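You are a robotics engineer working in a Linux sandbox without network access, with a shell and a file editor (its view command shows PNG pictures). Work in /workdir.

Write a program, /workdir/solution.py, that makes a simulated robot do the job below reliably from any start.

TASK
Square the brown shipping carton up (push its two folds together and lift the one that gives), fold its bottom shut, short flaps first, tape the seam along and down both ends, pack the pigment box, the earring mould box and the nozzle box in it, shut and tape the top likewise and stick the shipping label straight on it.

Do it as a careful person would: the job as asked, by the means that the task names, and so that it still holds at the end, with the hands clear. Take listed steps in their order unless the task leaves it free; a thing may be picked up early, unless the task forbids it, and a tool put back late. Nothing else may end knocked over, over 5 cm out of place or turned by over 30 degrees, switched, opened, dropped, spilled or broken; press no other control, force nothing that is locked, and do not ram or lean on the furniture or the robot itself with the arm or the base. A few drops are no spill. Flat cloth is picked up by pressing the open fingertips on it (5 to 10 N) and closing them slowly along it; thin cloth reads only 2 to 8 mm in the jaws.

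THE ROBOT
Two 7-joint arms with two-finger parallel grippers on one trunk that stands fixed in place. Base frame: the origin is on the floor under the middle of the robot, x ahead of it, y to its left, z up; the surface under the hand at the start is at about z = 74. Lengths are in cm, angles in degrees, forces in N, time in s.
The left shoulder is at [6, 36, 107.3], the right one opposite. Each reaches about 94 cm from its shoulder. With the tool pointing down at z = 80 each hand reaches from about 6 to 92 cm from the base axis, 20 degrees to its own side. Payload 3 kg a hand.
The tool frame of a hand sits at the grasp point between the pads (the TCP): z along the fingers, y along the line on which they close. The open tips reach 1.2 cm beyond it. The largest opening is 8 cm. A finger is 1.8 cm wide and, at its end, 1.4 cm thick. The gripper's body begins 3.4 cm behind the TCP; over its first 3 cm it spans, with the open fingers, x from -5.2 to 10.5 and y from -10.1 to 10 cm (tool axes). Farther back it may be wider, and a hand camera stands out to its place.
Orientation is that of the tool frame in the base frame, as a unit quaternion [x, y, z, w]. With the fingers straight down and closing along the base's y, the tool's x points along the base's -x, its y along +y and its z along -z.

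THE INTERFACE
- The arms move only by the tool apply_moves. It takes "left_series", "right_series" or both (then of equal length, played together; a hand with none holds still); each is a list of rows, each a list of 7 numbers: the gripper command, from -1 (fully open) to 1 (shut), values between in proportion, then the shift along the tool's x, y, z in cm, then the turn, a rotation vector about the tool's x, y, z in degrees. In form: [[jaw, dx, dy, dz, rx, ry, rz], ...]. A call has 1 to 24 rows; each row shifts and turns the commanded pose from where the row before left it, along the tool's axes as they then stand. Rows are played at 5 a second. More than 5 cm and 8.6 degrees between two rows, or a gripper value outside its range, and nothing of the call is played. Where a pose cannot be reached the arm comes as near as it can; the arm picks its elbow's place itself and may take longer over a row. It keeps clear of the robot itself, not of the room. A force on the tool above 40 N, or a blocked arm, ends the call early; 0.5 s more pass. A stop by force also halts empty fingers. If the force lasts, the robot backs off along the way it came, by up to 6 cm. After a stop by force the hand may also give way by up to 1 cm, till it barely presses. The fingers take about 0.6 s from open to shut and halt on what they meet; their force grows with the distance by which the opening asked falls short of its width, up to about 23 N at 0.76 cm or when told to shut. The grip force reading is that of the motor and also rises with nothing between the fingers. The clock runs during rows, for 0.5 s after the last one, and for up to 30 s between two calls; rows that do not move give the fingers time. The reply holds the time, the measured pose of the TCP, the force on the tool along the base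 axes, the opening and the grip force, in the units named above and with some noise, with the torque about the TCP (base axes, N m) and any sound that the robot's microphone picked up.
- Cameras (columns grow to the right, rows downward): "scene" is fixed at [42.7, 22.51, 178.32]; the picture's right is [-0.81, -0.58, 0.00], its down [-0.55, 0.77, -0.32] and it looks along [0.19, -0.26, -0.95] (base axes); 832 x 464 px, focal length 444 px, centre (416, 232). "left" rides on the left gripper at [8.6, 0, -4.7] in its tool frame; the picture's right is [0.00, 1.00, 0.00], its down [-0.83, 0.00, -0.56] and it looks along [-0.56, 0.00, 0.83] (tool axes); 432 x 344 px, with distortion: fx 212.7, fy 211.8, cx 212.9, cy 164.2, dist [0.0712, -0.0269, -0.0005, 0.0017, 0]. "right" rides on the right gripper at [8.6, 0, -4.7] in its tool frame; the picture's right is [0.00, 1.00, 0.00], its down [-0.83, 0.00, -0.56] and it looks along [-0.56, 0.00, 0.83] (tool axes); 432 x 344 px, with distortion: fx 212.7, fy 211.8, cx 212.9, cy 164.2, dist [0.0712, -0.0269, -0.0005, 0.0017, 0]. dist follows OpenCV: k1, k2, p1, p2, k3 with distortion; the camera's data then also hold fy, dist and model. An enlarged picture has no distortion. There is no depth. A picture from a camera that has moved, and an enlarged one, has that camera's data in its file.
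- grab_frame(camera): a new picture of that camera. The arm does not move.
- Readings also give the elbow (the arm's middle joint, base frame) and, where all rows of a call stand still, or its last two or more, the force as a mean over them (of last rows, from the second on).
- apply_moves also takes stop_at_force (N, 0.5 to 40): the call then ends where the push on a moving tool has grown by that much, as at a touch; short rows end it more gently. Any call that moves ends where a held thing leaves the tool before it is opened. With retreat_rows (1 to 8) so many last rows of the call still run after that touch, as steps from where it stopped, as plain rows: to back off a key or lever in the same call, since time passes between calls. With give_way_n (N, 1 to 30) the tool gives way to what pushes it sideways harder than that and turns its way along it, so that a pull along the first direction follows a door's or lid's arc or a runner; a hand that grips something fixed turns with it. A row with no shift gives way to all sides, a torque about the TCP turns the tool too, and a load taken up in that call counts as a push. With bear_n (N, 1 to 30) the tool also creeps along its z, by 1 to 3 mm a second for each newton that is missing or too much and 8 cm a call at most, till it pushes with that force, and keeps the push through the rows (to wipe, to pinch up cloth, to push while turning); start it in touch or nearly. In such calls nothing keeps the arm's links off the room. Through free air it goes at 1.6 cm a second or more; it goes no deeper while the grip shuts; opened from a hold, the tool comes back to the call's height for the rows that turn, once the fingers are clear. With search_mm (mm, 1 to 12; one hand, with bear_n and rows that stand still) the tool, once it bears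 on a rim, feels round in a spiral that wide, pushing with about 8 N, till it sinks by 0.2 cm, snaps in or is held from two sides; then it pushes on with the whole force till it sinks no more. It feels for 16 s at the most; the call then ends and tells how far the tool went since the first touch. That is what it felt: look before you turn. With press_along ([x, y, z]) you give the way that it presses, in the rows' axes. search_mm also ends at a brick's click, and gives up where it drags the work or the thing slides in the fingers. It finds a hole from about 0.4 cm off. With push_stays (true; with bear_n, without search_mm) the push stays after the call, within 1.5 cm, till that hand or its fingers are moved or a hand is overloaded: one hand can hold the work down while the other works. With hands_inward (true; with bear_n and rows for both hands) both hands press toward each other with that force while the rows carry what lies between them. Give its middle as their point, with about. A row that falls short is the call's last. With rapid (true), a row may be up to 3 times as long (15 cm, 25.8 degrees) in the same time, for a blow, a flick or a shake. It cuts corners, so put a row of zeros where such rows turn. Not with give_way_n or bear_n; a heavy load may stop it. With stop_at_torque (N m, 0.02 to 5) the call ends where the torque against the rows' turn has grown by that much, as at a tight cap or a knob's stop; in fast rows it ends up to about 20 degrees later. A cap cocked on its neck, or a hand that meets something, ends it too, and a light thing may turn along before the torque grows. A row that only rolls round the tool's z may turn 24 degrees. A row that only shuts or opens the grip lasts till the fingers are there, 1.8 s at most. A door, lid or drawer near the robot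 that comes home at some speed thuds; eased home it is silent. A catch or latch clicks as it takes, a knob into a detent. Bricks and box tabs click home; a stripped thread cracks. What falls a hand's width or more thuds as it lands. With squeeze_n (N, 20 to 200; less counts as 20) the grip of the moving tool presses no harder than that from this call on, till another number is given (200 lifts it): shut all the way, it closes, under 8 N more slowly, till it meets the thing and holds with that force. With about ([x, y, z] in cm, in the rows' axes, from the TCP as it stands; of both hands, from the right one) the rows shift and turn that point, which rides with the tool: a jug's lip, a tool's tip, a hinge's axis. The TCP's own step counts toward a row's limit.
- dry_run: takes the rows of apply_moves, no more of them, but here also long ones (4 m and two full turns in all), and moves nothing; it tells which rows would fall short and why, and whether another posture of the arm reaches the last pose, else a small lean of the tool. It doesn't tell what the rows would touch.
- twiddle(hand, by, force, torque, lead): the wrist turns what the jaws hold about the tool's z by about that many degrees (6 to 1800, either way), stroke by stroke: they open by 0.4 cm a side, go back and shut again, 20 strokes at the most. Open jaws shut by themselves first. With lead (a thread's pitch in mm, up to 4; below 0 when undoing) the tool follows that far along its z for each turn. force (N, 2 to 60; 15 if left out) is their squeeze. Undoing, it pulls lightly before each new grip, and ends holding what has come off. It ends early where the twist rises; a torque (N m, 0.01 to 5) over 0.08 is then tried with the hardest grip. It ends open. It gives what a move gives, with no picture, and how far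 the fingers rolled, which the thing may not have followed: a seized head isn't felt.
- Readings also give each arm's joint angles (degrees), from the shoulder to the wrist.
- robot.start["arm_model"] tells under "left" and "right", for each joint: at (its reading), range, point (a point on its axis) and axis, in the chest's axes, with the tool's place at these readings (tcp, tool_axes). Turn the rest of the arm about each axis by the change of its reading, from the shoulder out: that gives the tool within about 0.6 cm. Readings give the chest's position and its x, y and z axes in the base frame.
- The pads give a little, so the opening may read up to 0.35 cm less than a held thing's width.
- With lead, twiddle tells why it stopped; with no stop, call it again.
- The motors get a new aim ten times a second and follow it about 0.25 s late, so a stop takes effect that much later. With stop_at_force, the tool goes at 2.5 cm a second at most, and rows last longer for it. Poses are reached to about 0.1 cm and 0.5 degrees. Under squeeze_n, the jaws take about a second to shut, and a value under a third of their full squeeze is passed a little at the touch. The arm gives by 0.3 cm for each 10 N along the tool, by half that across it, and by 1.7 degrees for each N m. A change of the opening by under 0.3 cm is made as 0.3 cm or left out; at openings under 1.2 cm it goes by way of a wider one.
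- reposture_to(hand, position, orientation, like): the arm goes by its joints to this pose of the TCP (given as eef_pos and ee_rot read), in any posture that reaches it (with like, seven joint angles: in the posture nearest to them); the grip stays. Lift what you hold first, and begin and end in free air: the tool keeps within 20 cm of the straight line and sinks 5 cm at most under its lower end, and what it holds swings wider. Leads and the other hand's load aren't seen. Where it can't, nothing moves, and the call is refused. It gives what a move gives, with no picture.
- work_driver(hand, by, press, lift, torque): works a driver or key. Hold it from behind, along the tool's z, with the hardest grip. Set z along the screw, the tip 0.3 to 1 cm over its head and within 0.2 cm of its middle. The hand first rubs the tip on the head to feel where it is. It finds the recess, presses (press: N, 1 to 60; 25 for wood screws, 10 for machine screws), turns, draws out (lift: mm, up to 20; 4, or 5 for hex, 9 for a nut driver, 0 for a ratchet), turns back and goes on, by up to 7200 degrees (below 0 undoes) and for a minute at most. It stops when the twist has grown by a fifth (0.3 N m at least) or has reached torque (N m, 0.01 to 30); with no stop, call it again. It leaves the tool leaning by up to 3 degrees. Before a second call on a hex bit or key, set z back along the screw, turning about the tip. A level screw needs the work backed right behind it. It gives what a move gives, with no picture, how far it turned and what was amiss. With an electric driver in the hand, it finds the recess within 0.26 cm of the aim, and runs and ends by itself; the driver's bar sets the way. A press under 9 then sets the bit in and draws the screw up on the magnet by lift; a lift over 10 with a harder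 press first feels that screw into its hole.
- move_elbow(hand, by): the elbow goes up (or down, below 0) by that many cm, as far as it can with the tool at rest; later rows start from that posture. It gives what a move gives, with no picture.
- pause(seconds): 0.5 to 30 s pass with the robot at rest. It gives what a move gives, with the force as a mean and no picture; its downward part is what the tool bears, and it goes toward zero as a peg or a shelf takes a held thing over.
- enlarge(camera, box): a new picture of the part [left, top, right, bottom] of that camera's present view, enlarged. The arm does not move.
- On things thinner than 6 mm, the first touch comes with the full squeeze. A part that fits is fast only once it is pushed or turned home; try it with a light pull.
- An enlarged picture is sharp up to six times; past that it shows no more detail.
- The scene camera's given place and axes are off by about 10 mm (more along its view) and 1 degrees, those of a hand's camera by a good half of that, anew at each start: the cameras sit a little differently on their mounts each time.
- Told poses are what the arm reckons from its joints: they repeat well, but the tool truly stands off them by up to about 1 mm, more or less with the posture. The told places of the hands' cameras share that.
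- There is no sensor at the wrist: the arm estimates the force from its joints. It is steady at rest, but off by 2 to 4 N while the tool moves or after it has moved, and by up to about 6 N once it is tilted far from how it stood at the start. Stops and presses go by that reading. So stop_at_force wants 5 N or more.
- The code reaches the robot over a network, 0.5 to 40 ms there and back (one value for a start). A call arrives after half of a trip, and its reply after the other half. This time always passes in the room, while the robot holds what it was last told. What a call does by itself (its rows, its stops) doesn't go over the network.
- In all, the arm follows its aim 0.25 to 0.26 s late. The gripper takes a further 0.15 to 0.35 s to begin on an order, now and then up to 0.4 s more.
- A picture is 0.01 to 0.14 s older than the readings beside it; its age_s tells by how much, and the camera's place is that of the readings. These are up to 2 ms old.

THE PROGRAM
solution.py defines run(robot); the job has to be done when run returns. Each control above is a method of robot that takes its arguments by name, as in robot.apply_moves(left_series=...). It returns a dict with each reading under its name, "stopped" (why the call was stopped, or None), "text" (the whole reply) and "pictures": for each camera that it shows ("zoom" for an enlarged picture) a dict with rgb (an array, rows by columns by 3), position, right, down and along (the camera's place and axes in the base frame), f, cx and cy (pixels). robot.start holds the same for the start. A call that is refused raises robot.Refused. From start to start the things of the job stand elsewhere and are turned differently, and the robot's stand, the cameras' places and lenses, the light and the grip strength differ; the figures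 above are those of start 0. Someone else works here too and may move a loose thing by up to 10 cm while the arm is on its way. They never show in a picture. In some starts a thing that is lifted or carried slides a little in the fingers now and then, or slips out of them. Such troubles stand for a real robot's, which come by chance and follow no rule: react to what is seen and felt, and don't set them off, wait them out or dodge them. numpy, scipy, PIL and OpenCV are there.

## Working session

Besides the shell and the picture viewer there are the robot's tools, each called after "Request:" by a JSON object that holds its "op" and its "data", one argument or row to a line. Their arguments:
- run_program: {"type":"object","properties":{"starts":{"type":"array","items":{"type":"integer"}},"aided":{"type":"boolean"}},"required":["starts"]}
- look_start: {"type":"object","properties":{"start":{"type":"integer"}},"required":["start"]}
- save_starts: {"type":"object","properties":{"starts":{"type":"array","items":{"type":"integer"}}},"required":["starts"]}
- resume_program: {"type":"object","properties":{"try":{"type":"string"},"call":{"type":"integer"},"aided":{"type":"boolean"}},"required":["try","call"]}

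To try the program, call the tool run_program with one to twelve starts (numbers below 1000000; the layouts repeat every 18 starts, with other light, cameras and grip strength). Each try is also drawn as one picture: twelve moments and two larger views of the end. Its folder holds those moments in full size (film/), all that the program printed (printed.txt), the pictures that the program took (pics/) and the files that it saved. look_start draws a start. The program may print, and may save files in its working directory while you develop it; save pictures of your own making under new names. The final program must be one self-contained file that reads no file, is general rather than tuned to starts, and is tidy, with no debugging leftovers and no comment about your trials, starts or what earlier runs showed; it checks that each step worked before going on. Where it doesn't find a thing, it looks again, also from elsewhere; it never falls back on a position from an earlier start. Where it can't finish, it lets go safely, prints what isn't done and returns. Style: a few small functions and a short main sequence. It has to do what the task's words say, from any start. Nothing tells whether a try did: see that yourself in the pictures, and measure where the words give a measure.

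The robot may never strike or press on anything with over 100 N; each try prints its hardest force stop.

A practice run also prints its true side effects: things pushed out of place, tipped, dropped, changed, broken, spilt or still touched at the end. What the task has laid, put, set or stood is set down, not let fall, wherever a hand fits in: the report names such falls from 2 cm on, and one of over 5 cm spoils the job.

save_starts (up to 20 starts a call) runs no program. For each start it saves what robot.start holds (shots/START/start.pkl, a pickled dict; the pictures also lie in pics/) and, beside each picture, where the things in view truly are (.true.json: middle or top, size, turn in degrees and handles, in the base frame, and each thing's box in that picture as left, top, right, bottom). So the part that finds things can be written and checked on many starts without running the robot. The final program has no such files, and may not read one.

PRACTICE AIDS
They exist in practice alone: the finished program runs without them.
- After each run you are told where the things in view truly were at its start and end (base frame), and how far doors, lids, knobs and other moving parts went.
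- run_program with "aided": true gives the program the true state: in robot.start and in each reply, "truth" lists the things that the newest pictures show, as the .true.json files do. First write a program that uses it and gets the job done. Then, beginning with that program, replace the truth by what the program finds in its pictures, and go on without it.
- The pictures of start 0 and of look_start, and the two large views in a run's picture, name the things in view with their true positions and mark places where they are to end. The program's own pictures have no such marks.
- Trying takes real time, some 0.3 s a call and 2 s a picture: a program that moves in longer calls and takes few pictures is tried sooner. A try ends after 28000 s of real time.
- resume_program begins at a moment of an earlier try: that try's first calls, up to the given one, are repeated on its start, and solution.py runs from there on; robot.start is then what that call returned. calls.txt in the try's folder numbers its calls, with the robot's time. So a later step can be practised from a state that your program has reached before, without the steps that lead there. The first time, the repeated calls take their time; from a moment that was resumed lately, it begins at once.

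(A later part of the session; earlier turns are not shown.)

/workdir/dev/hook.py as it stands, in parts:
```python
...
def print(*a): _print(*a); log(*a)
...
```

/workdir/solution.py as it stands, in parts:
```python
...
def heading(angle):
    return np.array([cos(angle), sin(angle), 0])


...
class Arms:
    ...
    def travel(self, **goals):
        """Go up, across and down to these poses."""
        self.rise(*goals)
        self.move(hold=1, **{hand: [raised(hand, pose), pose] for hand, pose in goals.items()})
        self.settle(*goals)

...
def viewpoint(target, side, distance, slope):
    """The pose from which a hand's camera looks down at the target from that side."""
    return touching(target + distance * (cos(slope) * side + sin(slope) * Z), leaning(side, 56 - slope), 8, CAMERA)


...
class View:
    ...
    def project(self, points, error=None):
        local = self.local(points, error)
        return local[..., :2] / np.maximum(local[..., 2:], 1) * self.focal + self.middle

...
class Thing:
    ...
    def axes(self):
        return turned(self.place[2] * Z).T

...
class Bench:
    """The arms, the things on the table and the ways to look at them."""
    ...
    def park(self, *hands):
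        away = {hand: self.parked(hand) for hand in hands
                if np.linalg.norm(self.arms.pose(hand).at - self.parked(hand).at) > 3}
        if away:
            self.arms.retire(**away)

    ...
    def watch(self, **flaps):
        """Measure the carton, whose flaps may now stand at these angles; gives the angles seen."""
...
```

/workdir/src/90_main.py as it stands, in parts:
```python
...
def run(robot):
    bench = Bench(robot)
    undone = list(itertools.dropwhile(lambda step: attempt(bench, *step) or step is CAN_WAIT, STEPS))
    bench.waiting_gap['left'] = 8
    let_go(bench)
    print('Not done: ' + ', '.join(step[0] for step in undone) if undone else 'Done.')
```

View /tmp/v.png

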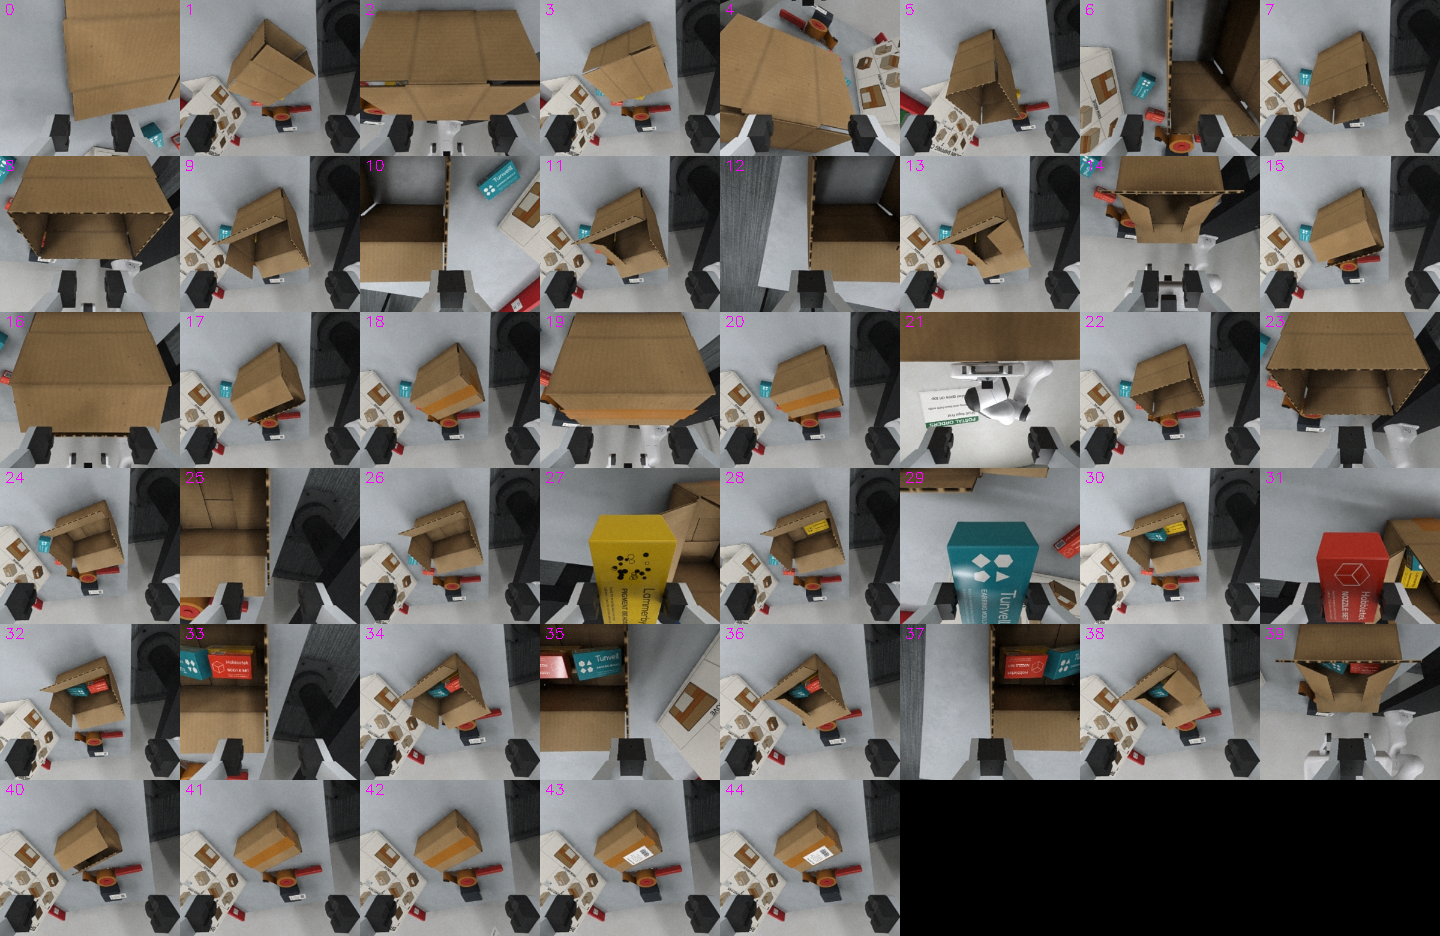

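```bash
cd /workdir && cat > dev/verify.py <<'EOF'
"""Per try: both end walls after the bottom was taped, the contents, both end walls and the label at the end."""
import sys, glob, json, cv2, numpy as np
def number(f): return int(f.split('/')[-1].split('_')[0])
def triples(run):
    fs = sorted(glob.glob(run + '/pics/*.png'), key=number)
    cam = [f[:-4].split('_')[-1] for f in fs]
    return [fs[i:i + 3] for i in range(len(fs) - 2) if cam[i:i + 3] == ['left', 'right', 'scene'] and number(fs[i + 2]) - number(fs[i]) == 2]
def crop(f, half=88):
    return cv2.resize(cv2.imread(f)[164 - half:164 + half, 213 - half:213 + half], (250, 250), interpolation=cv2.INTER_CUBIC)
def teal(f):
    h = cv2.cvtColor(cv2.imread(f), cv2.COLOR_BGR2HSV)
    return ((abs(h[..., 0].astype(int) - 92) < 12) & (h[..., 1] > 120)).sum()
def row(run):
    ts = triples(run); n = [number(t[0]) for t in ts]
    gaps = [i for i in range(1, len(ts)) if n[i] - n[i - 1] > 52]
    a = ts[gaps[0]]
    inner = max((f for t in ts[gaps[-1] - 8:gaps[-1] - 2] for f in t[:2]), key=teal)
    ims = [crop(a[0]), crop(a[1]), cv2.resize(cv2.imread(inner), (314, 250)), crop(ts[-1][0], 76), crop(ts[-1][1], 76)]
    im = np.hstack(ims); im = np.uint8(np.clip(im * 1.25, 0, 255)); cv2.putText(im, run.split('start')[-1], (4, 18), 0, 0.6, (255, 0, 255), 2)
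    return im
if __name__ == '__main__':
    cv2.imwrite(sys.argv[1], np.vstack([row(r) for r in sys.argv[2:]]))
EOF
python3 dev/verify.py /tmp/va.png runs/148_start42[4-9]; python3 dev/verify.py /tmp/vb.png runs/148_start43[0-5]
```

```text
(no output)
```

View /tmp/va.png

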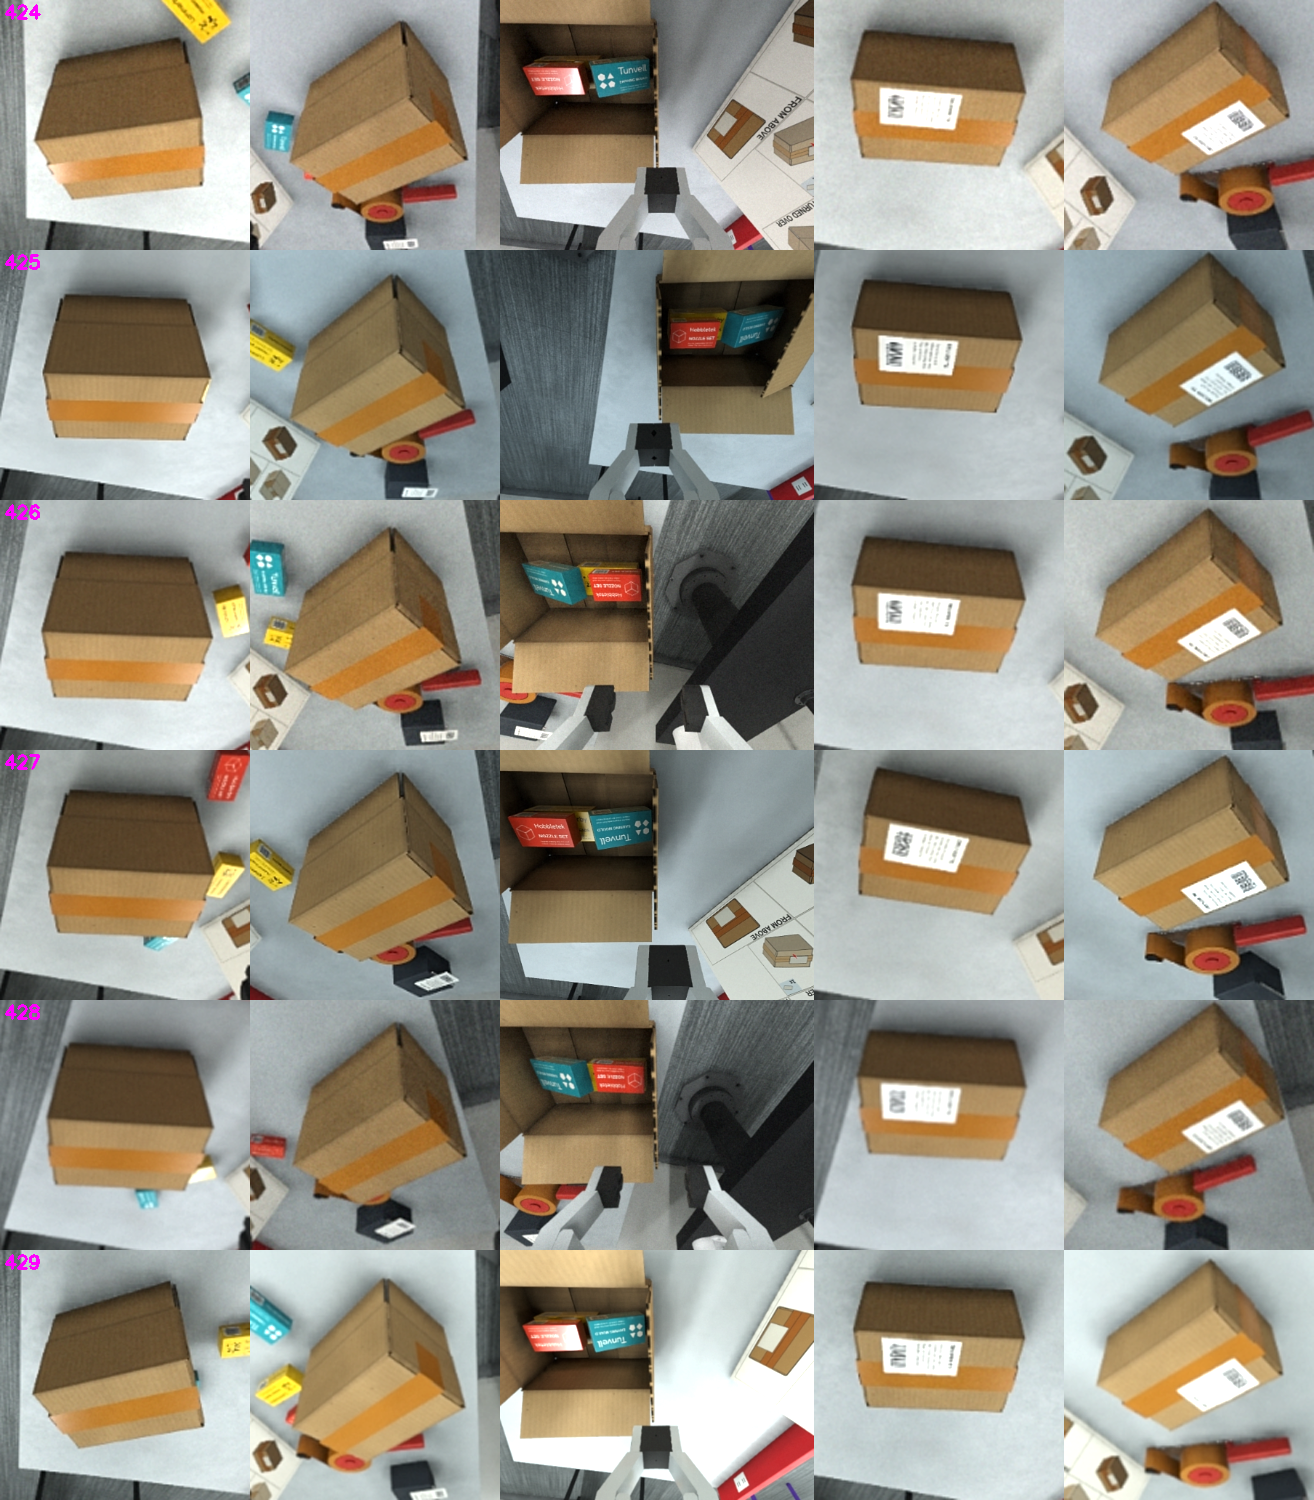

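View /tmp/vb.png

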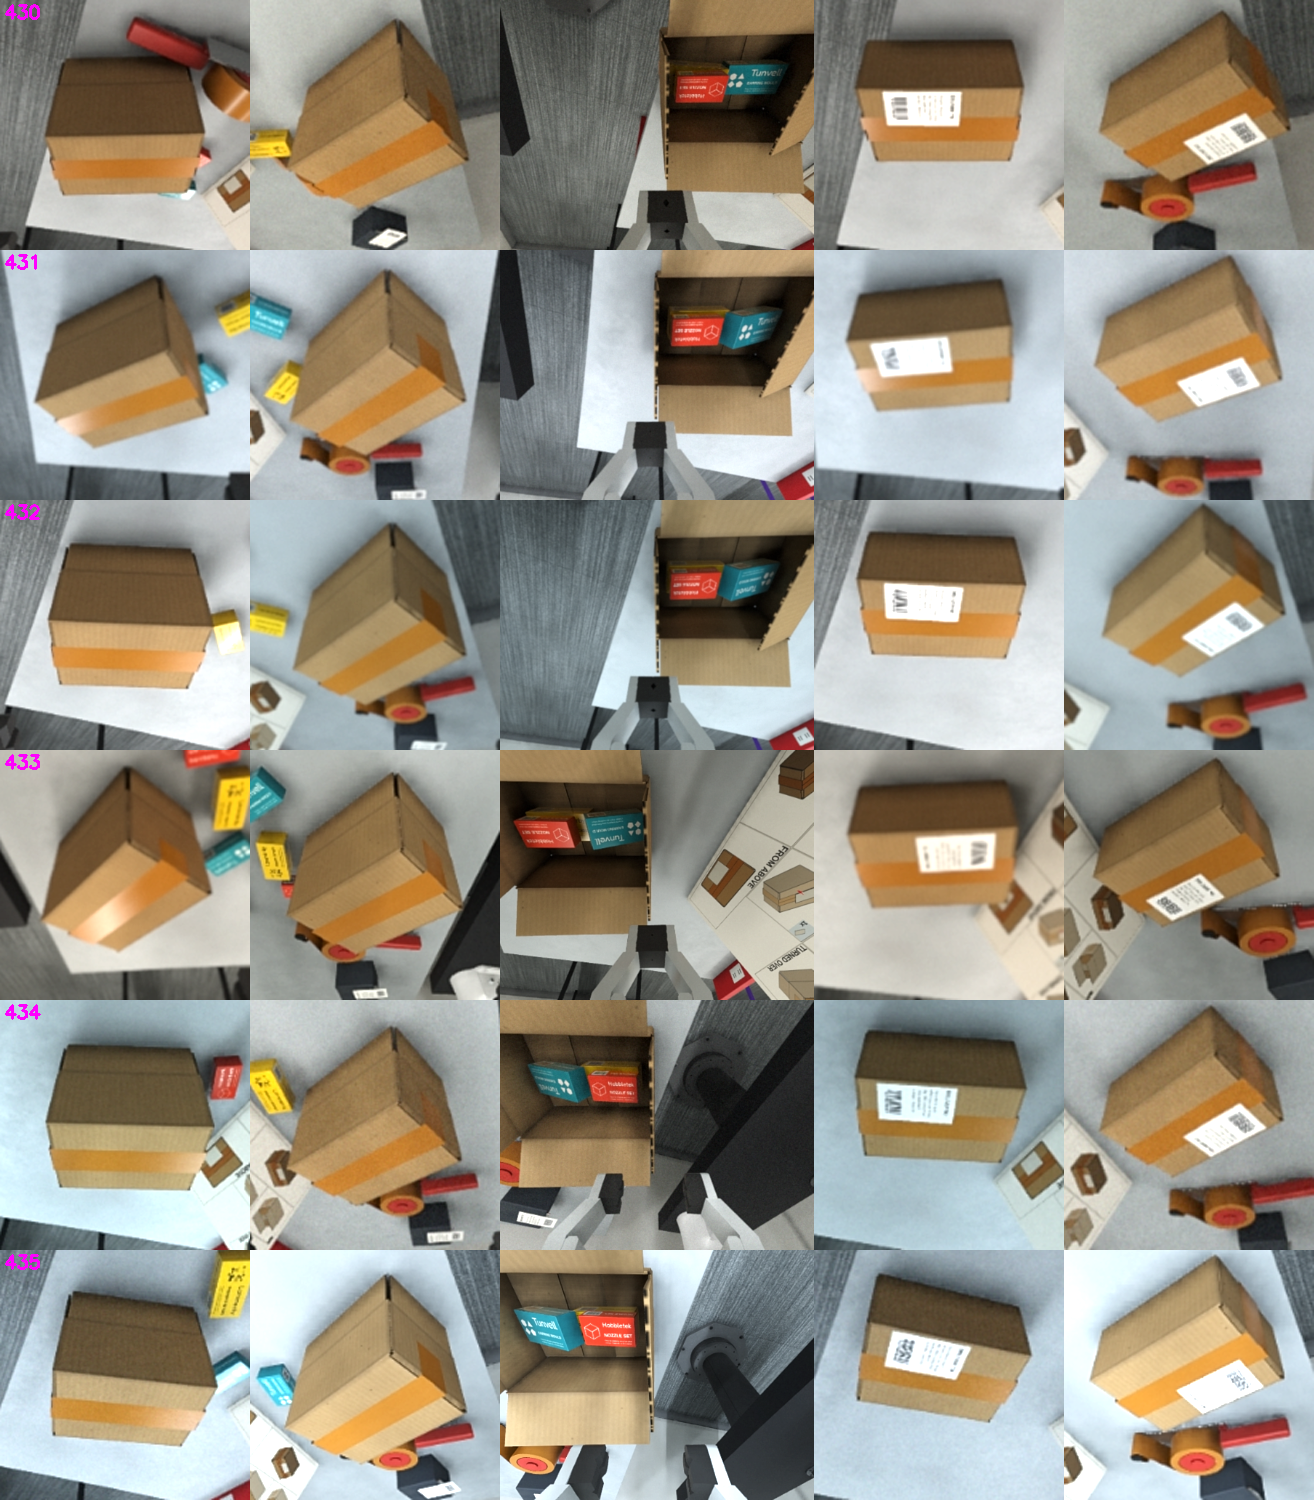

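```bash
cd /workdir && cat runs/148_start424/pics/584_left.json | head -c 600; echo; sed -n 1,300p src/50_steps.py
```

```text
{"position": [45.44, 13.45, 116.17], "right": [0.9165, 0.4, -0.0026], "down": [0.2734, -0.6217, 0.734], "along": [0.292, -0.6734, -0.6791], "f": 212.7, "cx": 212.9, "cy": 164.2, "fy": 211.8, "dist": [0.0712, -0.0269, -0.0005, 0.0017, 0], "model": "radial", "age_s": 0.078}


# ------------------------------------------------------------------------ setting the carton up

def survey(bench):
    """Find everything and calibrate the cameras on the flat carton."""
    carton, views = bench.carton, {}
    bench.find(bench.gun)
    bench.find(carton)
    carton.place[FLAPS['skew']] = FLAT
    for hand in HANDS:
        views[hand] = []
        for turn in (-65, -10, 40):
            bench.lookout(hand, carton.at + SHORT / 2 * carton.axes[0], turn * SIDE[hand])
            views[hand].append(bench.view(hand, carton))
        bench.park(hand)
    carton.place = next(search(carton, views['left'] + views['right'], carton.place, 13, range(-42, 43, 3)))
    bench.errors = mount_errors(carton, {**views, 'scene': [bench.view('scene', carton)]})
    bench.first_middle = carton.at + SHORT / 2 * carton.axes[0]
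    for thing in (bench.gun, bench.label, *bench.boxes):
        bench.find(thing)
    bench.gun_home = Thing('place of the gun', 'red', tape_gun, bench.gun.place)


def folds(carton, skew, shift, slack=0.0):
    """The left fingertips behind the fold that stays down and the right ones astride the fold that rises."""
    along, ahead, _ = carton.axes
    middle = carton.at + shift * np.clip((skew - 25) / 30, 0, 1) * along
    push = np.interp(skew, [8, 15, 30, 50], [0.7, 0.6, 0.3, 0.25]) - slack
    tilt = np.interp(skew, [15, 25, 52, 62], [6, 3, 3, 13])
    height = np.interp(skew, [15, 25], [0.19, 0.35]) + 1.8 * sin(tilt)

    def wall(level):
        return ((level - CARD) * cos(skew) - CARD) / sin(max(skew, 1))
    by_tip = push + np.interp(skew, [45, 55], [0, 1]) * wall(height)
    by_body = wall(height + 5.9 * cos(tilt) + 4.3 * sin(tilt)) + 5.9 * sin(tilt) - 4.3 * cos(tilt) + 0.1 - slack
    left = middle + (min(by_tip, by_body) - LONG / 2) * along + height * Z
    ease = np.interp(skew, [15, 40, 60, 70, 85, 100, 130], [0, 0.1, 0.05, -0.45, -0.2, -0.28, 0.25])
    right = middle + (LONG / 2 + SHORT * cos(skew) - push) * along + (CARD + SHORT * sin(skew) + ease) * Z
    fork = turned(np.interp(skew, [60, 70, 85], [15, 7, 0]) * ahead) @ leaning(-ahead)
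    return touching(left, leaning(-along, tilt), 5.5, TIP_EDGE), touching(right, fork, 3, TIP - 1.5 * Y)


def square_up(bench):
    """Push the folds together, lift the one that gives and bend it past square, so that it stays."""
    arms, carton, cloud = bench.arms, bench.carton, bench.obstacles()
    along, skew = carton.axes[0], carton.place[3] if carton.place[3] > 8 else FLAT

    def room(shift):
        taken = clamp(carton.at + shift * along + 9.5 * Z, along, LONG / 2 + 1.5, TIPPING[0])
        return margin(cloud, **both([taken] + [folds(carton, angle, shift) for angle in (50, 65, 100)]))
    shift = choose((12, 10, 8, 6, 4, 2, 0), room) if skew < 25 else 0
    arms.travel(**{hand: shifted(pose, 9 * Z) for hand, pose in zip(HANDS, folds(carton, skew, shift, 1.9))})
    bench.confirm(carton, *CAMERAS)
    arms.move(2, **both([folds(carton, skew, shift, 1.9)]))
    arms.move(0.5, 1, **both(folds(carton, skew, shift, slack) for slack in (1.7, 0)))
    arms.move(0.4, 1, **both(folds(carton, angle, shift) for angle in (skew, 8, 15) if angle >= skew))
    arms.move(1.2, 1, **both(folds(carton, angle, shift) for angle in range(20, 101, 5) if angle >= skew))
    arms.move(3, left=[shifted(arms.aim['left'], up * Z - back * along) for back, up in ((4, 5), (7, 18))])
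    arms.move(1.2, right=[folds(carton, angle, shift)[1] for angle in range(105, 136, 5)])
    arms.move(right=shifted(arms.aim['right'], -0.25 * Z))
    arms.wait(6)
    way_back = [(angle, np.interp(angle, [90, 115, 130], [1.1, 0.3, 0.05])) for angle in range(135, 89, -5)]
    arms.move(1.5, right=[shifted(folds(carton, angle, shift)[1], up * Z) for angle, up in way_back])
    carton.place[:2] += shift * along[:2]
    require(abs(bench.watch(skew=89)[0] - 90) < 7, 'the carton is not square')


def clamp(middle, across, half, roll):
    """Both hands' fingertips on opposite walls, rolled about the line between them."""
    way, lean = cos(roll) * np.cross(Z, across) - sin(roll) * Z, 14 * sin(roll)
    half += 0.9 * abs(sin(lean))
    return [touching(middle - half * inward, frame(cos(lean) * inward + sin(lean) * way, way), 5.5)
            for inward in (across, -across)]


def handy_turn(middle, across, half):
    """By how much the carton has to be turned before the left wrist can get into the clamp."""
    bend = left_bend(clamp(middle, across, half, 180)[0])
    return 0 if bend < -26 else -(bend + 38) / 1.5


def swivel(bench, side, half, height, turn):
    """Turn the carton between fingertips on two walls; side is the right one's bearing."""
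    arms, carton = bench.arms, bench.carton

    def pair(part, slack, up=0):
        across = heading(carton.place[2] + side + part * turn)
        return [touching(carton.at + (half + slack) * out + (height + up) * Z, leaning(out, 25), 5.5, TIP_EDGE)
                for out in (-across, across)]
    if abs(turn) > 5:
        arms.travel(**dict(zip(HANDS, pair(0, 3, 10))))
        bench.confirm(carton, *CAMERAS)
        arms.move(**both([pair(0, 1.5)]))
        arms.move(0.7, 2, **both(pair(part, -0.15) for part in np.linspace(0, 1, 13)))
        arms.move(2, **both([pair(1, 1.5), pair(1, 3, 10)]))
        carton.place[2] += turn
        bench.watch()


def turn_to(bench, yaw):
    swivel(bench, -90, SHORT / 2 + CARD, rim(bench.carton)[2] - TABLE - 3, yaw - bench.carton.place[2])


def face_each_other(bench, side, half, height, roll):
    """Bring the hands to both sides above the carton, in the posture in which they can roll."""
    swivel(bench, side, half, height, handy_turn(bench.carton.at, heading(bench.carton.place[2] + side), half))
    across = heading(bench.carton.place[2] + side)
    for hand, pose in zip(HANDS, clamp(bench.carton.at + 32 * Z, across, half + 5, roll)):
        bench.arms.reposture(hand, pose, [*CLAMPING[hand], roll - 240])
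    bench.arms.move(**both([clamp(bench.carton.at + 22 * Z, across, half + 3, roll)]))
    bench.confirm(bench.carton, *CAMERAS)


def flip(bench, half, start, end, parts, place):
    """Clamp the carton, lift it, roll it and set it down as this model; start and end are (middle, across, roll)."""
    arms = bench.arms

    def at(part, slack=-0.45, height=None):
        middle, across, roll = (first + part * (last - first) for first, last in zip(start, end))
        middle = middle if height is None else np.array([*middle[:2], TABLE + height])
        return clamp(middle, unit(across), half + slack, roll)
    arms.move(**both([at(0, 1.5)]))
    arms.move(0.6, 2, **both([at(0)]))
    arms.move(2, **both(at(part, height=18) for part in np.linspace(0, 1, 31)))
    bench.carton.parts, bench.carton.place = parts, np.array([*place, bench.carton.place[3], 0, 0, 0, 0])
    arms.move(2, **both([at(1, height=end[0][2] - TABLE + 1.5)]))
    arms.move(0.6, 2, **both([at(1)]))
    arms.move(0.4, **both([at(1, 0.5)]))
    arms.move(**both([at(1, 2), at(1, 5, 32)]))
    bench.watch()


def spots_near(bench, point):
    """Places on the table where the carton might stand, the nearest to the point first."""
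    spots = [bench.first_middle + [dx, dy, 0] for dx in range(-3, 8) for dy in range(-16, 19, 2)]
    return sorted(spots, key=lambda spot: np.linalg.norm(spot[:2] - point[:2]))


def facing(spot):
    """How a carton on this spot has to be turned for the right arm to draw the gun along its seam."""
    arm = (spot - SHOULDER['right'])[:2]
    return min(45, bearing(arm) + 1.3 * max(0, 58 - np.linalg.norm(arm)))


def work_place(bench):
    """Where and how turned the carton is to stand: clear of the other things and handy for both arms."""
    def room(spot):
        far, left = heading(facing(spot)), heading(facing(spot) + 90)
        across = turned(handy_turn(spot, -left, SHORT / 2) * Z) @ -left
        pairs = [clamp(spot + 11.4 * Z, across, SHORT / 2 + 2, 90), clamp(spot + 6.2 * Z, across, SHORT / 2 + 2, 270),
                 spreaders(spot + 17 * Z, heading(min(facing(spot), 18) + 90), 0, 10, 1)]
        return min(cloud.query(spot + 2 * Z)[0] - 13, margin(cloud, **both(pairs)),
                   margin(cloud, left=[touching(spot + 25 * Z - 5 * far, leaning(unit(left - far), 15), 7)]))
    cloud = bench.obstacles()
    spot = choose(spots_near(bench, [59, -16]), room, 1.5)
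    return np.array([*spot[:2], min(facing(spot), 18)])


def stand_on_top_flaps(bench):
    carton, cloud, half, held = bench.carton, bench.obstacles(), LONG / 2 + CARD, np.array([2.14, 0, 12.05])

    def room(spot):
        pairs = (clamp(spot + held, -Y, half + slack, TIPPING[1]) for slack in (0, 2))
        return min(cloud.query(spot + 2 * Z)[0] - 12, margin(cloud, **both(pairs)))
    if carton.parts is lying_carton:
        goal = choose(spots_near(bench, work_place(bench)), room, 2.7)
        face_each_other(bench, 0, half, 10, TIPPING[0])
        middle = carton.at + 9.5 * (Z + cos(carton.place[3]) * carton.axes[0])
        start, end = (middle, carton.axes[0], TIPPING[0]), (goal + held, -Y, TIPPING[1])
        flip(bench, half, start, end, carton_on_flaps, [*goal[:2], 90])


def rim(carton):
    """The middle between the hinges of the upper long flaps."""
    return carton.at + (17.15 if carton.parts is carton_on_flaps else 10.28) * Z


def bring(bench, goal):
    """Take the carton by an upright flap and slide it to the goal (x, y, yaw)."""
    arms, carton = bench.arms, bench.carton
    sides, width, twist = ([-90], SHORT, 180) if carton.parts is carton_on_flaps else ([180, 0], LONG, 270)
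    if np.all(abs(carton.place[:3] - goal) < [1.5, 1.5, 5]):
        return

    def pinch(side, part, gap, up=0.0):
        x, y, yaw = carton.place[:3] + part * (goal - carton.place[:3])
        point = np.array([x, y, rim(carton)[2] + 5.3 + up]) + (width + CARD) / 2 * heading(yaw + side)
        return Pose(point, leaning(heading(yaw + twist)), gap)
    flap = choose(sides, lambda side: min(spare_reach('right', pinch(side, part, 4)) for part in (0, 1)), 4)
    bench.park('left')
    arms.travel(right=pinch(flap, 0, 4, 8))
    bench.confirm(carton, *CAMERAS)
    arms.move(right=pinch(flap, 0, 4))
    arms.grip('right', 0, squeeze_n=20)
    arms.move(1.5, 2, right=[pinch(flap, part, 0, 0.3) for part in np.linspace(0, 1, 12)] + [pinch(flap, 1, 0)])
    arms.grip('right', 4)
    carton.place[:3] = goal
    bench.watch()
    require(np.all(abs(carton.place[:3] - goal) < [2, 2, 8]), 'the carton did not come along')


def bring_to_work_place(bench):
    bring(bench, work_place(bench))


def turn_over(bench):
    carton, half = bench.carton, SHORT / 2 + CARD
    if carton.parts is carton_on_flaps:
        face_each_other(bench, -90, half, 13, 90)
        start, end = (carton.at + 11.4 * Z, -carton.axes[1], 90), (carton.at + 6.2 * Z, -carton.axes[1], 270)
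        flip(bench, half, start, end, carton_on_bottom, carton.place[:3])


# ------------------------------------------------------------------------------ folding flaps

def spreaders(top, left, angle, radius=5.2, back=0.0):
    """Both hands' fingertips on the inner faces of the long flaps, opened outward by the angle."""
    aside, up = SHORT / 2 + radius * sin(angle) - back, radius * cos(angle)
    return [touching(top + aside * out + up * Z, leaning(out, 21), 0, TIP + 0.9 * X) for out in (left, -left)]


def spread_long_flaps(bench):
    """Bend the long flaps outward, out of the way of the hands."""
    arms, carton = bench.arms, bench.carton
    arms.travel(**dict(zip(HANDS, spreaders(rim(carton), carton.axes[1], 0, 15, -3))))
    bench.confirm(carton, *CAMERAS)
    top, left = rim(carton), carton.axes[1]
    arms.move(3, **both(spreaders(top, left, 0, radius, 1.5) for radius in (10, 5.2)))
    arms.move(1, **both(spreaders(top, left, angle) for angle in (*range(0, 91, 10), 95)))
    arms.wait(3)
    arms.move(2, **both(spreaders(top, left, angle, back=0.5) for angle in (75, 60, 45, 30, 15)))
    require(max(bench.watch(left=-53, right=-53)) < -35, 'the long flaps did not stay out')


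def fold_short_flap(bench, name):
    """Draw the flap over by its free edge and crease it."""
    arms, carton = bench.arms, bench.carton

    def finger(inward, up):
        ahead = (LONG / 2 - inward) * (1 if name == 'far' else -1)
        return touching(rim(carton) + ahead * carton.axes[0] + (up - CARD) * Z, leaning(carton.axes[1]), 0)

    def on_edge(angle, up):
        return finger(7 * sin(angle) - CARD / 2 * cos(angle) - 0.3,
                      7 * cos(angle) + CARD / 2 * sin(angle) * (1 + sin(angle) ** 2) + up)
    arms.travel(right=on_edge(0, 6))
    bench.confirm(carton, *CAMERAS)
    start = carton.place[FLAPS[name]] if carton.place[FLAPS[name]] < -8 else 0
    angles = [*np.arange(start + 4, 28, 4), 30, 36, 42, 50, 60, 70]
    arms.move(right=on_edge(start, 0.8))
    arms.move(0.4, 1, right=on_edge(start, -0.15))
    arms.move(1.3, right=[on_edge(angle, np.interp(angle, [10, 60], [-0.2, 0])) for angle in angles])
    with contextlib.suppress(Trouble):      # a box that stands high inside ends the stroke early
        arms.move(0.5, right=[on_edge(80, 0), on_edge(90, 0), finger(6.3, -1.8)], stop_at_force=13)
    arms.wait(5)
    arms.move(2, right=[on_edge(90, 0.3), on_edge(75, 0.5), on_edge(60, 1)])
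    arms.rise('right')
    across = finger(4.5, 1).at + np.outer(range(-5, 6), carton.axes[1])
    require(np.nanmean(bench.view('right', carton).shows('card', across)) > 0.85, f'the {name} short flap sprang back')
    carton.place[FLAPS[name]] = 64
    bench.watch()


def fold_long_flaps(bench):
    """Push the long flaps over the short ones, which the left hand holds down at first, and crease them."""
    arms, carton = bench.arms, bench.carton
    first = {hand: carton.place[FLAPS[hand]] - 7 for hand in HANDS}

    def pusher(hand, angle, off):
        out = SIDE[hand] * carton.axes[1]
        axes, normal = leaning(turned(-20 * (hand == 'left') * Z) @ out, 35), cos(angle) * out + sin(angle) * Z
        radius = np.interp(angle, [-40, 40], [6, 4.3])
        point = rim(carton) + SHORT / 2 * out + radius * (cos(angle) * Z - sin(angle) * out)
        return touching(point + (CARD + off + abs(normal @ axes) @ [0.9, 1.2, 0]) * normal, axes, 0)

    def way_in(hand):
        near, out = pusher(hand, first[hand], 1), 4 * SIDE[hand] * carton.axes[1]
        return [shifted(near, out + 14 * Z), shifted(near, out), near]

    def push(hand):
        arms.move(1.4, **{hand: [pusher(hand, angle, -0.2) for angle in (*np.arange(first[hand], 70, 10), 75)]})
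        arms.move(0.3, **{hand: pusher(hand, 90, -0.6)})

    def holder(up):
        return touching(rim(carton) + up * Z + 4.5 * carton.axes[1], leaning(carton.axes[1], 22), 8)
    arms.travel(left=holder(12), right=way_in('right')[0])
    bench.confirm(carton, *CAMERAS)
    arms.move(right=way_in('right')[1:])
    if carton.place[FLAPS['left']] < 10:
        arms.move(left=holder(5))
        arms.move(0.8, 2, left=holder(-0.8))
    push('right')
    arms.move(left=[holder(12), *way_in('left')])
    push('left')
    arms.wait(8)
    way_out = (80, 0.5), (60, 0.5), (40, 0.5), (40, 8)
    arms.move(2, **{hand: [pusher(hand, angle, off) for angle, off in way_out] for hand in HANDS})
    carton.place[[FLAPS['far'], FLAPS['near']]] = 75
    require(min(bench.watch(left=50, right=50)) > 42, 'the long flaps sprang back')
```

```bash
cd /workdir && tail -1 runs/148_start425/calls.txt runs/148_start428/calls.txt runs/148_start435/calls.txt 2>/dev/null || for s in 425 428 435; do tail -n1 runs/148_start$s/calls.txt; done
python3 - <<'EOF'
src=open('/tmp/final_148.py').read()
src+='''

def run(robot):
    bench = Bench(robot)
    carton = bench.carton
    carton.parts, carton.place = carton_on_bottom, np.array([57, -10, 15, 90, 90, 90, 90, 90.])
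    bench.gun.place[:] = 62, 14, 0
    bench.watch()
    print(carton.place)
    out = []
    for way, hand in ((1, 'right'), (-1, 'right')):
        wall = carton.at + way * 10.36 * carton.axes[0] + 5.2 * Z
        side = heading(carton.place[2] + (-52 if way > 0 else -140))
        bench.arms.travel(**{hand: viewpoint(wall, side, 26, 42)})
        view = bench.view(hand, carton)
        v, u = np.mgrid[6:-6:360j, -8:8:480j]
        px = view.project(wall + u[..., None] * carton.axes[1] * way + v[..., None] * Z).astype(np.float32)
        im = np.uint8(np.clip(cv2.remap(view.rgb, px, None, cv2.INTER_CUBIC) * 260, 0, 255))[..., ::-1].copy()
        for k in range(13):
            cv2.line(im, (0, 30 * k), (12, 30 * k), (255, 0, 255), 1)
        out.append(im)
        bench.park(hand)
    cv2.imwrite('walls.png', np.hstack(out))
'''
open('solution.py','w').write(src)
EOF
```

```text
557 913.9 s apply_moves
558 936.4 s apply_moves
589 967.2 s apply_moves
```

Request:
{"op": "resume_program", "data": {
  "try": "148_start425",
  "call": 557
}}

```text
start 425: the program ran to its end; ended at 943 s after 16 calls; force stops 0; side effects: pigment box was let fall 3 cm into its place; earring mould box was let fall 2 cm into its place; picture: runs/149_start425/film.png
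truly, at the start (base frame, cm): brown shipping carton middle [57.2, -11.0, 74.2], turned -97.0 degrees; pigment box middle [76.7, -22.3, 75.7], turned -69.0 degrees; brown shipping carton inside top [52.7, -10.5, 81.3], turned -97.0 degrees; earring mould box middle [76.1, -34.2, 75.5], turned -130.0 degrees; nozzle box middle [79.0, -3.1, 75.4], turned -31.0 degrees; shipping label middle [67.0, 37.0, 81.5], turned -117.0 degrees; red tape gun middle [61.5, 15.8, 76.9], turned 8.0 degrees; brown shipping carton back top flap middle [63.9, -26.0, 75.1], turned to 0.0 degrees (shut 90.0, open 0.0); brown shipping carton back wall middle [55.4, -24.9, 75.1], turned to 178.0 degrees (shut 90.0, open 0.0); brown shipping carton left wall middle [57.5, -8.1, 74.8], turned to 2.0 degrees (shut 90.0, open 0.0); brown shipping carton left bottom flap middle [49.4, -7.0, 74.8], turned to 0.0 degrees (shut 90.0, open 0.0); brown shipping carton back bottom flap middle [46.8, -23.8, 75.1], turned to 0.0 degrees (shut 90.0, open 0.0); brown shipping carton left top flap middle [65.7, -9.1, 74.8], turned to 0.0 degrees (shut 90.0, open 0.0); brown shipping carton front bottom flap middle [48.6, -9.9, 74.2], turned to 0.0 degrees (shut 90.0, open 0.0); label feeder middle [70.2, 35.4, 77.7], turned -117.0 degrees; brown shipping carton front top flap middle [65.7, -12.2, 74.2], turned to 0.0 degrees (shut 90.0, open 0.0)
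truly, at the end (base frame, cm): brown shipping carton middle [56.9, -9.2, 79.2], turned 17.0 degrees; shipping label middle [55.4, -13.5, 84.5], turned -72.0 degrees; red tape gun middle [61.3, 16.0, 76.9], turned 9.0 degrees; brown shipping carton front top flap middle [58.0, -12.6, 84.3], turned to 90.3 degrees (shut 90.0, open 0.0); brown shipping carton left top flap middle [52.8, -17.9, 83.9], turned to 89.9 degrees (shut 90.0, open 0.0); brown shipping carton right top flap middle [65.5, -14.1, 83.9], turned to 89.9 degrees (shut 90.0, open 0.0)
truly, parts that move: brown shipping carton back top flap turns from 90 (shut) to 0 (open) degrees: 0 at the start, -94.8 to 90.8 on the way, 90.2 at the end; brown shipping carton back wall turns from 90 (shut) to 0 (open) degrees: 178 at the start, 45 to 178 on the way, 91 at the end; brown shipping carton left wall turns from 90 (shut) to 0 (open) degrees: 2 at the start, 2 to 135 on the way, 89 at the end; brown shipping carton left bottom flap turns from 90 (shut) to 0 (open) degrees: 0 at the start, 0 to 111.2 on the way, 89.7 at the end; brown shipping carton back bottom flap turns from 90 (shut) to 0 (open) degrees: 0 at the start, -96.1 to 90.9 on the way, 90 at the end; brown shipping carton left top flap turns from 90 (shut) to 0 (open) degrees: 0 at the start, -0.2 to 110.5 on the way, 89.9 at the end; brown shipping carton front bottom flap turns from 90 (shut) to 0 (open) degrees: 0 at the start, -95.6 to 90.3 on the way, 90 at the end; brown shipping carton front top flap turns from 90 (shut) to 0 (open) degrees: 0 at the start, -94.8 to 90.3 on the way, 90.3 at the end
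[ 58.63933563 -16.09746561  17.41174223  89.90735182  78.28975342
  90.12787468  80.12486126  90.18008799]
```

Request:
{"op": "resume_program", "data": {
  "try": "148_start435",
  "call": 589
}}

```text
start 435: the program ran to its end; ended at 1024 s after 30 calls; force stops 2, the hardest at 62 N; side effects: none; picture: runs/150_start435/film.png
truly, at the start (base frame, cm): brown shipping carton middle [64.0, -23.4, 74.2], turned -89.0 degrees; pigment box middle [70.0, -4.1, 75.7], turned -62.0 degrees; brown shipping carton inside top [59.5, -23.5, 81.3], turned -89.0 degrees; earring mould box middle [82.7, -19.2, 75.5], turned -104.0 degrees; nozzle box middle [81.4, -3.9, 75.4], turned 135.0 degrees; shipping label middle [67.3, 27.7, 81.5], turned -85.0 degrees; red tape gun middle [68.9, 10.8, 76.9], turned -7.0 degrees; label feeder middle [70.8, 27.9, 77.7], turned -85.0 degrees; brown shipping carton back bottom flap middle [55.6, -37.6, 75.1], turned to 0.0 degrees (shut 90.0, open 0.0); brown shipping carton back wall middle [64.2, -37.4, 75.1], turned to 178.0 degrees (shut 90.0, open 0.0); brown shipping carton front bottom flap middle [55.3, -23.6, 74.2], turned to 0.0 degrees (shut 90.0, open 0.0); brown shipping carton left bottom flap middle [55.7, -20.6, 74.8], turned to 0.0 degrees (shut 90.0, open 0.0); brown shipping carton left wall middle [63.9, -20.4, 74.8], turned to 2.0 degrees (shut 90.0, open 0.0); brown shipping carton back top flap middle [72.9, -37.3, 75.1], turned to 0.0 degrees (shut 90.0, open 0.0); brown shipping carton front top flap middle [72.6, -23.3, 74.2], turned to 0.0 degrees (shut 90.0, open 0.0); brown shipping carton left top flap middle [72.2, -20.3, 74.8], turned to 0.0 degrees (shut 90.0, open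 0.0)
truly, at the end (base frame, cm): brown shipping carton middle [59.8, -9.3, 79.2], turned 11.0 degrees; nozzle box middle [67.8, -0.8, 75.4], turned 133.0 degrees; shipping label middle [57.2, -13.2, 84.5], turned -80.0 degrees
truly, parts that move: brown shipping carton back bottom flap turns from 90 (shut) to 0 (open) degrees: 0 at the start, -95.8 to 90.8 on the way, 90 at the end; brown shipping carton back wall turns from 90 (shut) to 0 (open) degrees: 178 at the start, 45 to 178 on the way, 90.9 at the end; brown shipping carton front bottom flap turns from 90 (shut) to 0 (open) degrees: 0 at the start, -95 to 90.3 on the way, 90 at the end; brown shipping carton left bottom flap turns from 90 (shut) to 0 (open) degrees: 0 at the start, 0 to 109.1 on the way, 89.7 at the end; brown shipping carton left wall turns from 90 (shut) to 0 (open) degrees: 2 at the start, 2 to 135 on the way, 89.1 at the end; brown shipping carton back top flap turns from 90 (shut) to 0 (open) degrees: 0 at the start, -95.3 to 90.8 on the way, 90.2 at the end; brown shipping carton front top flap turns from 90 (shut) to 0 (open) degrees: 0 at the start, -94.3 to 90.3 on the way, 90.3 at the end; brown shipping carton left top flap turns from 90 (shut) to 0 (open) degrees: 0 at the start, -0.2 to 111.3 on the way, 89.9 at the end
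[ 61.69171071 -16.3786789   10.29477356  91.45613897  69.71917296
  90.          -4.75880982  90.        ]
```

```bash
cd /workdir && cp /tmp/final_148.py solution.py && python3 -c "
import cv2,numpy as np
cv2.imwrite('/tmp/v.png',np.vstack([cv2.imread(f) for f in ('runs/149_start425/walls.png','runs/150_start435/walls.png')]))"
```

```text
(no output)
```

View /tmp/v.png

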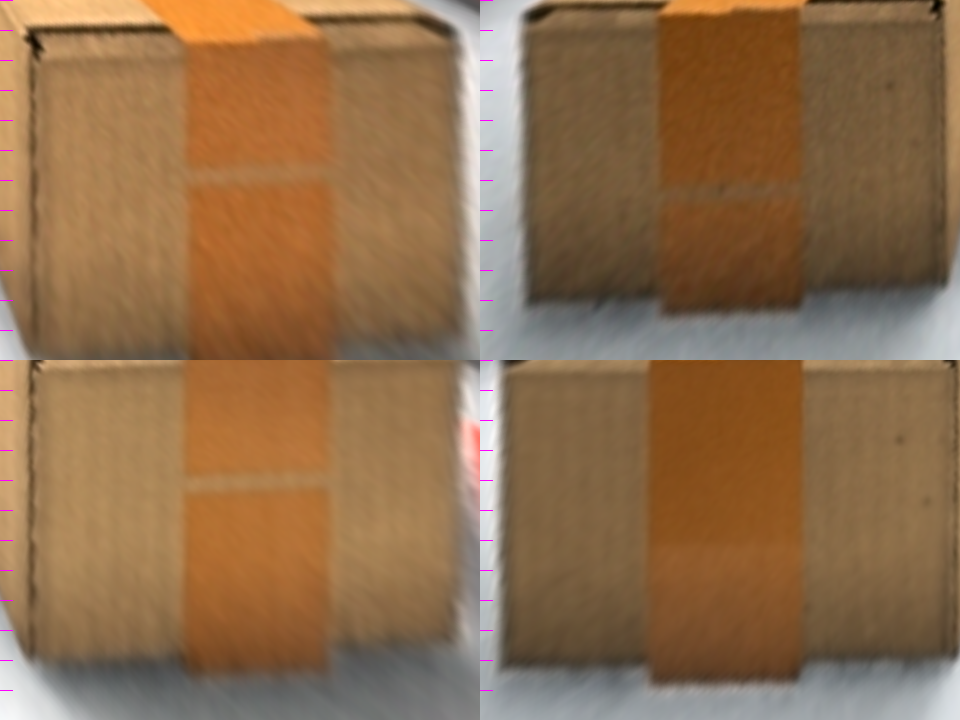

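```bash
cd /workdir && cmp solution.py /tmp/final_148.py && cmp solution.py runs/148_start424/solution.py && echo "final build in place"
```

```text
final build in place
```

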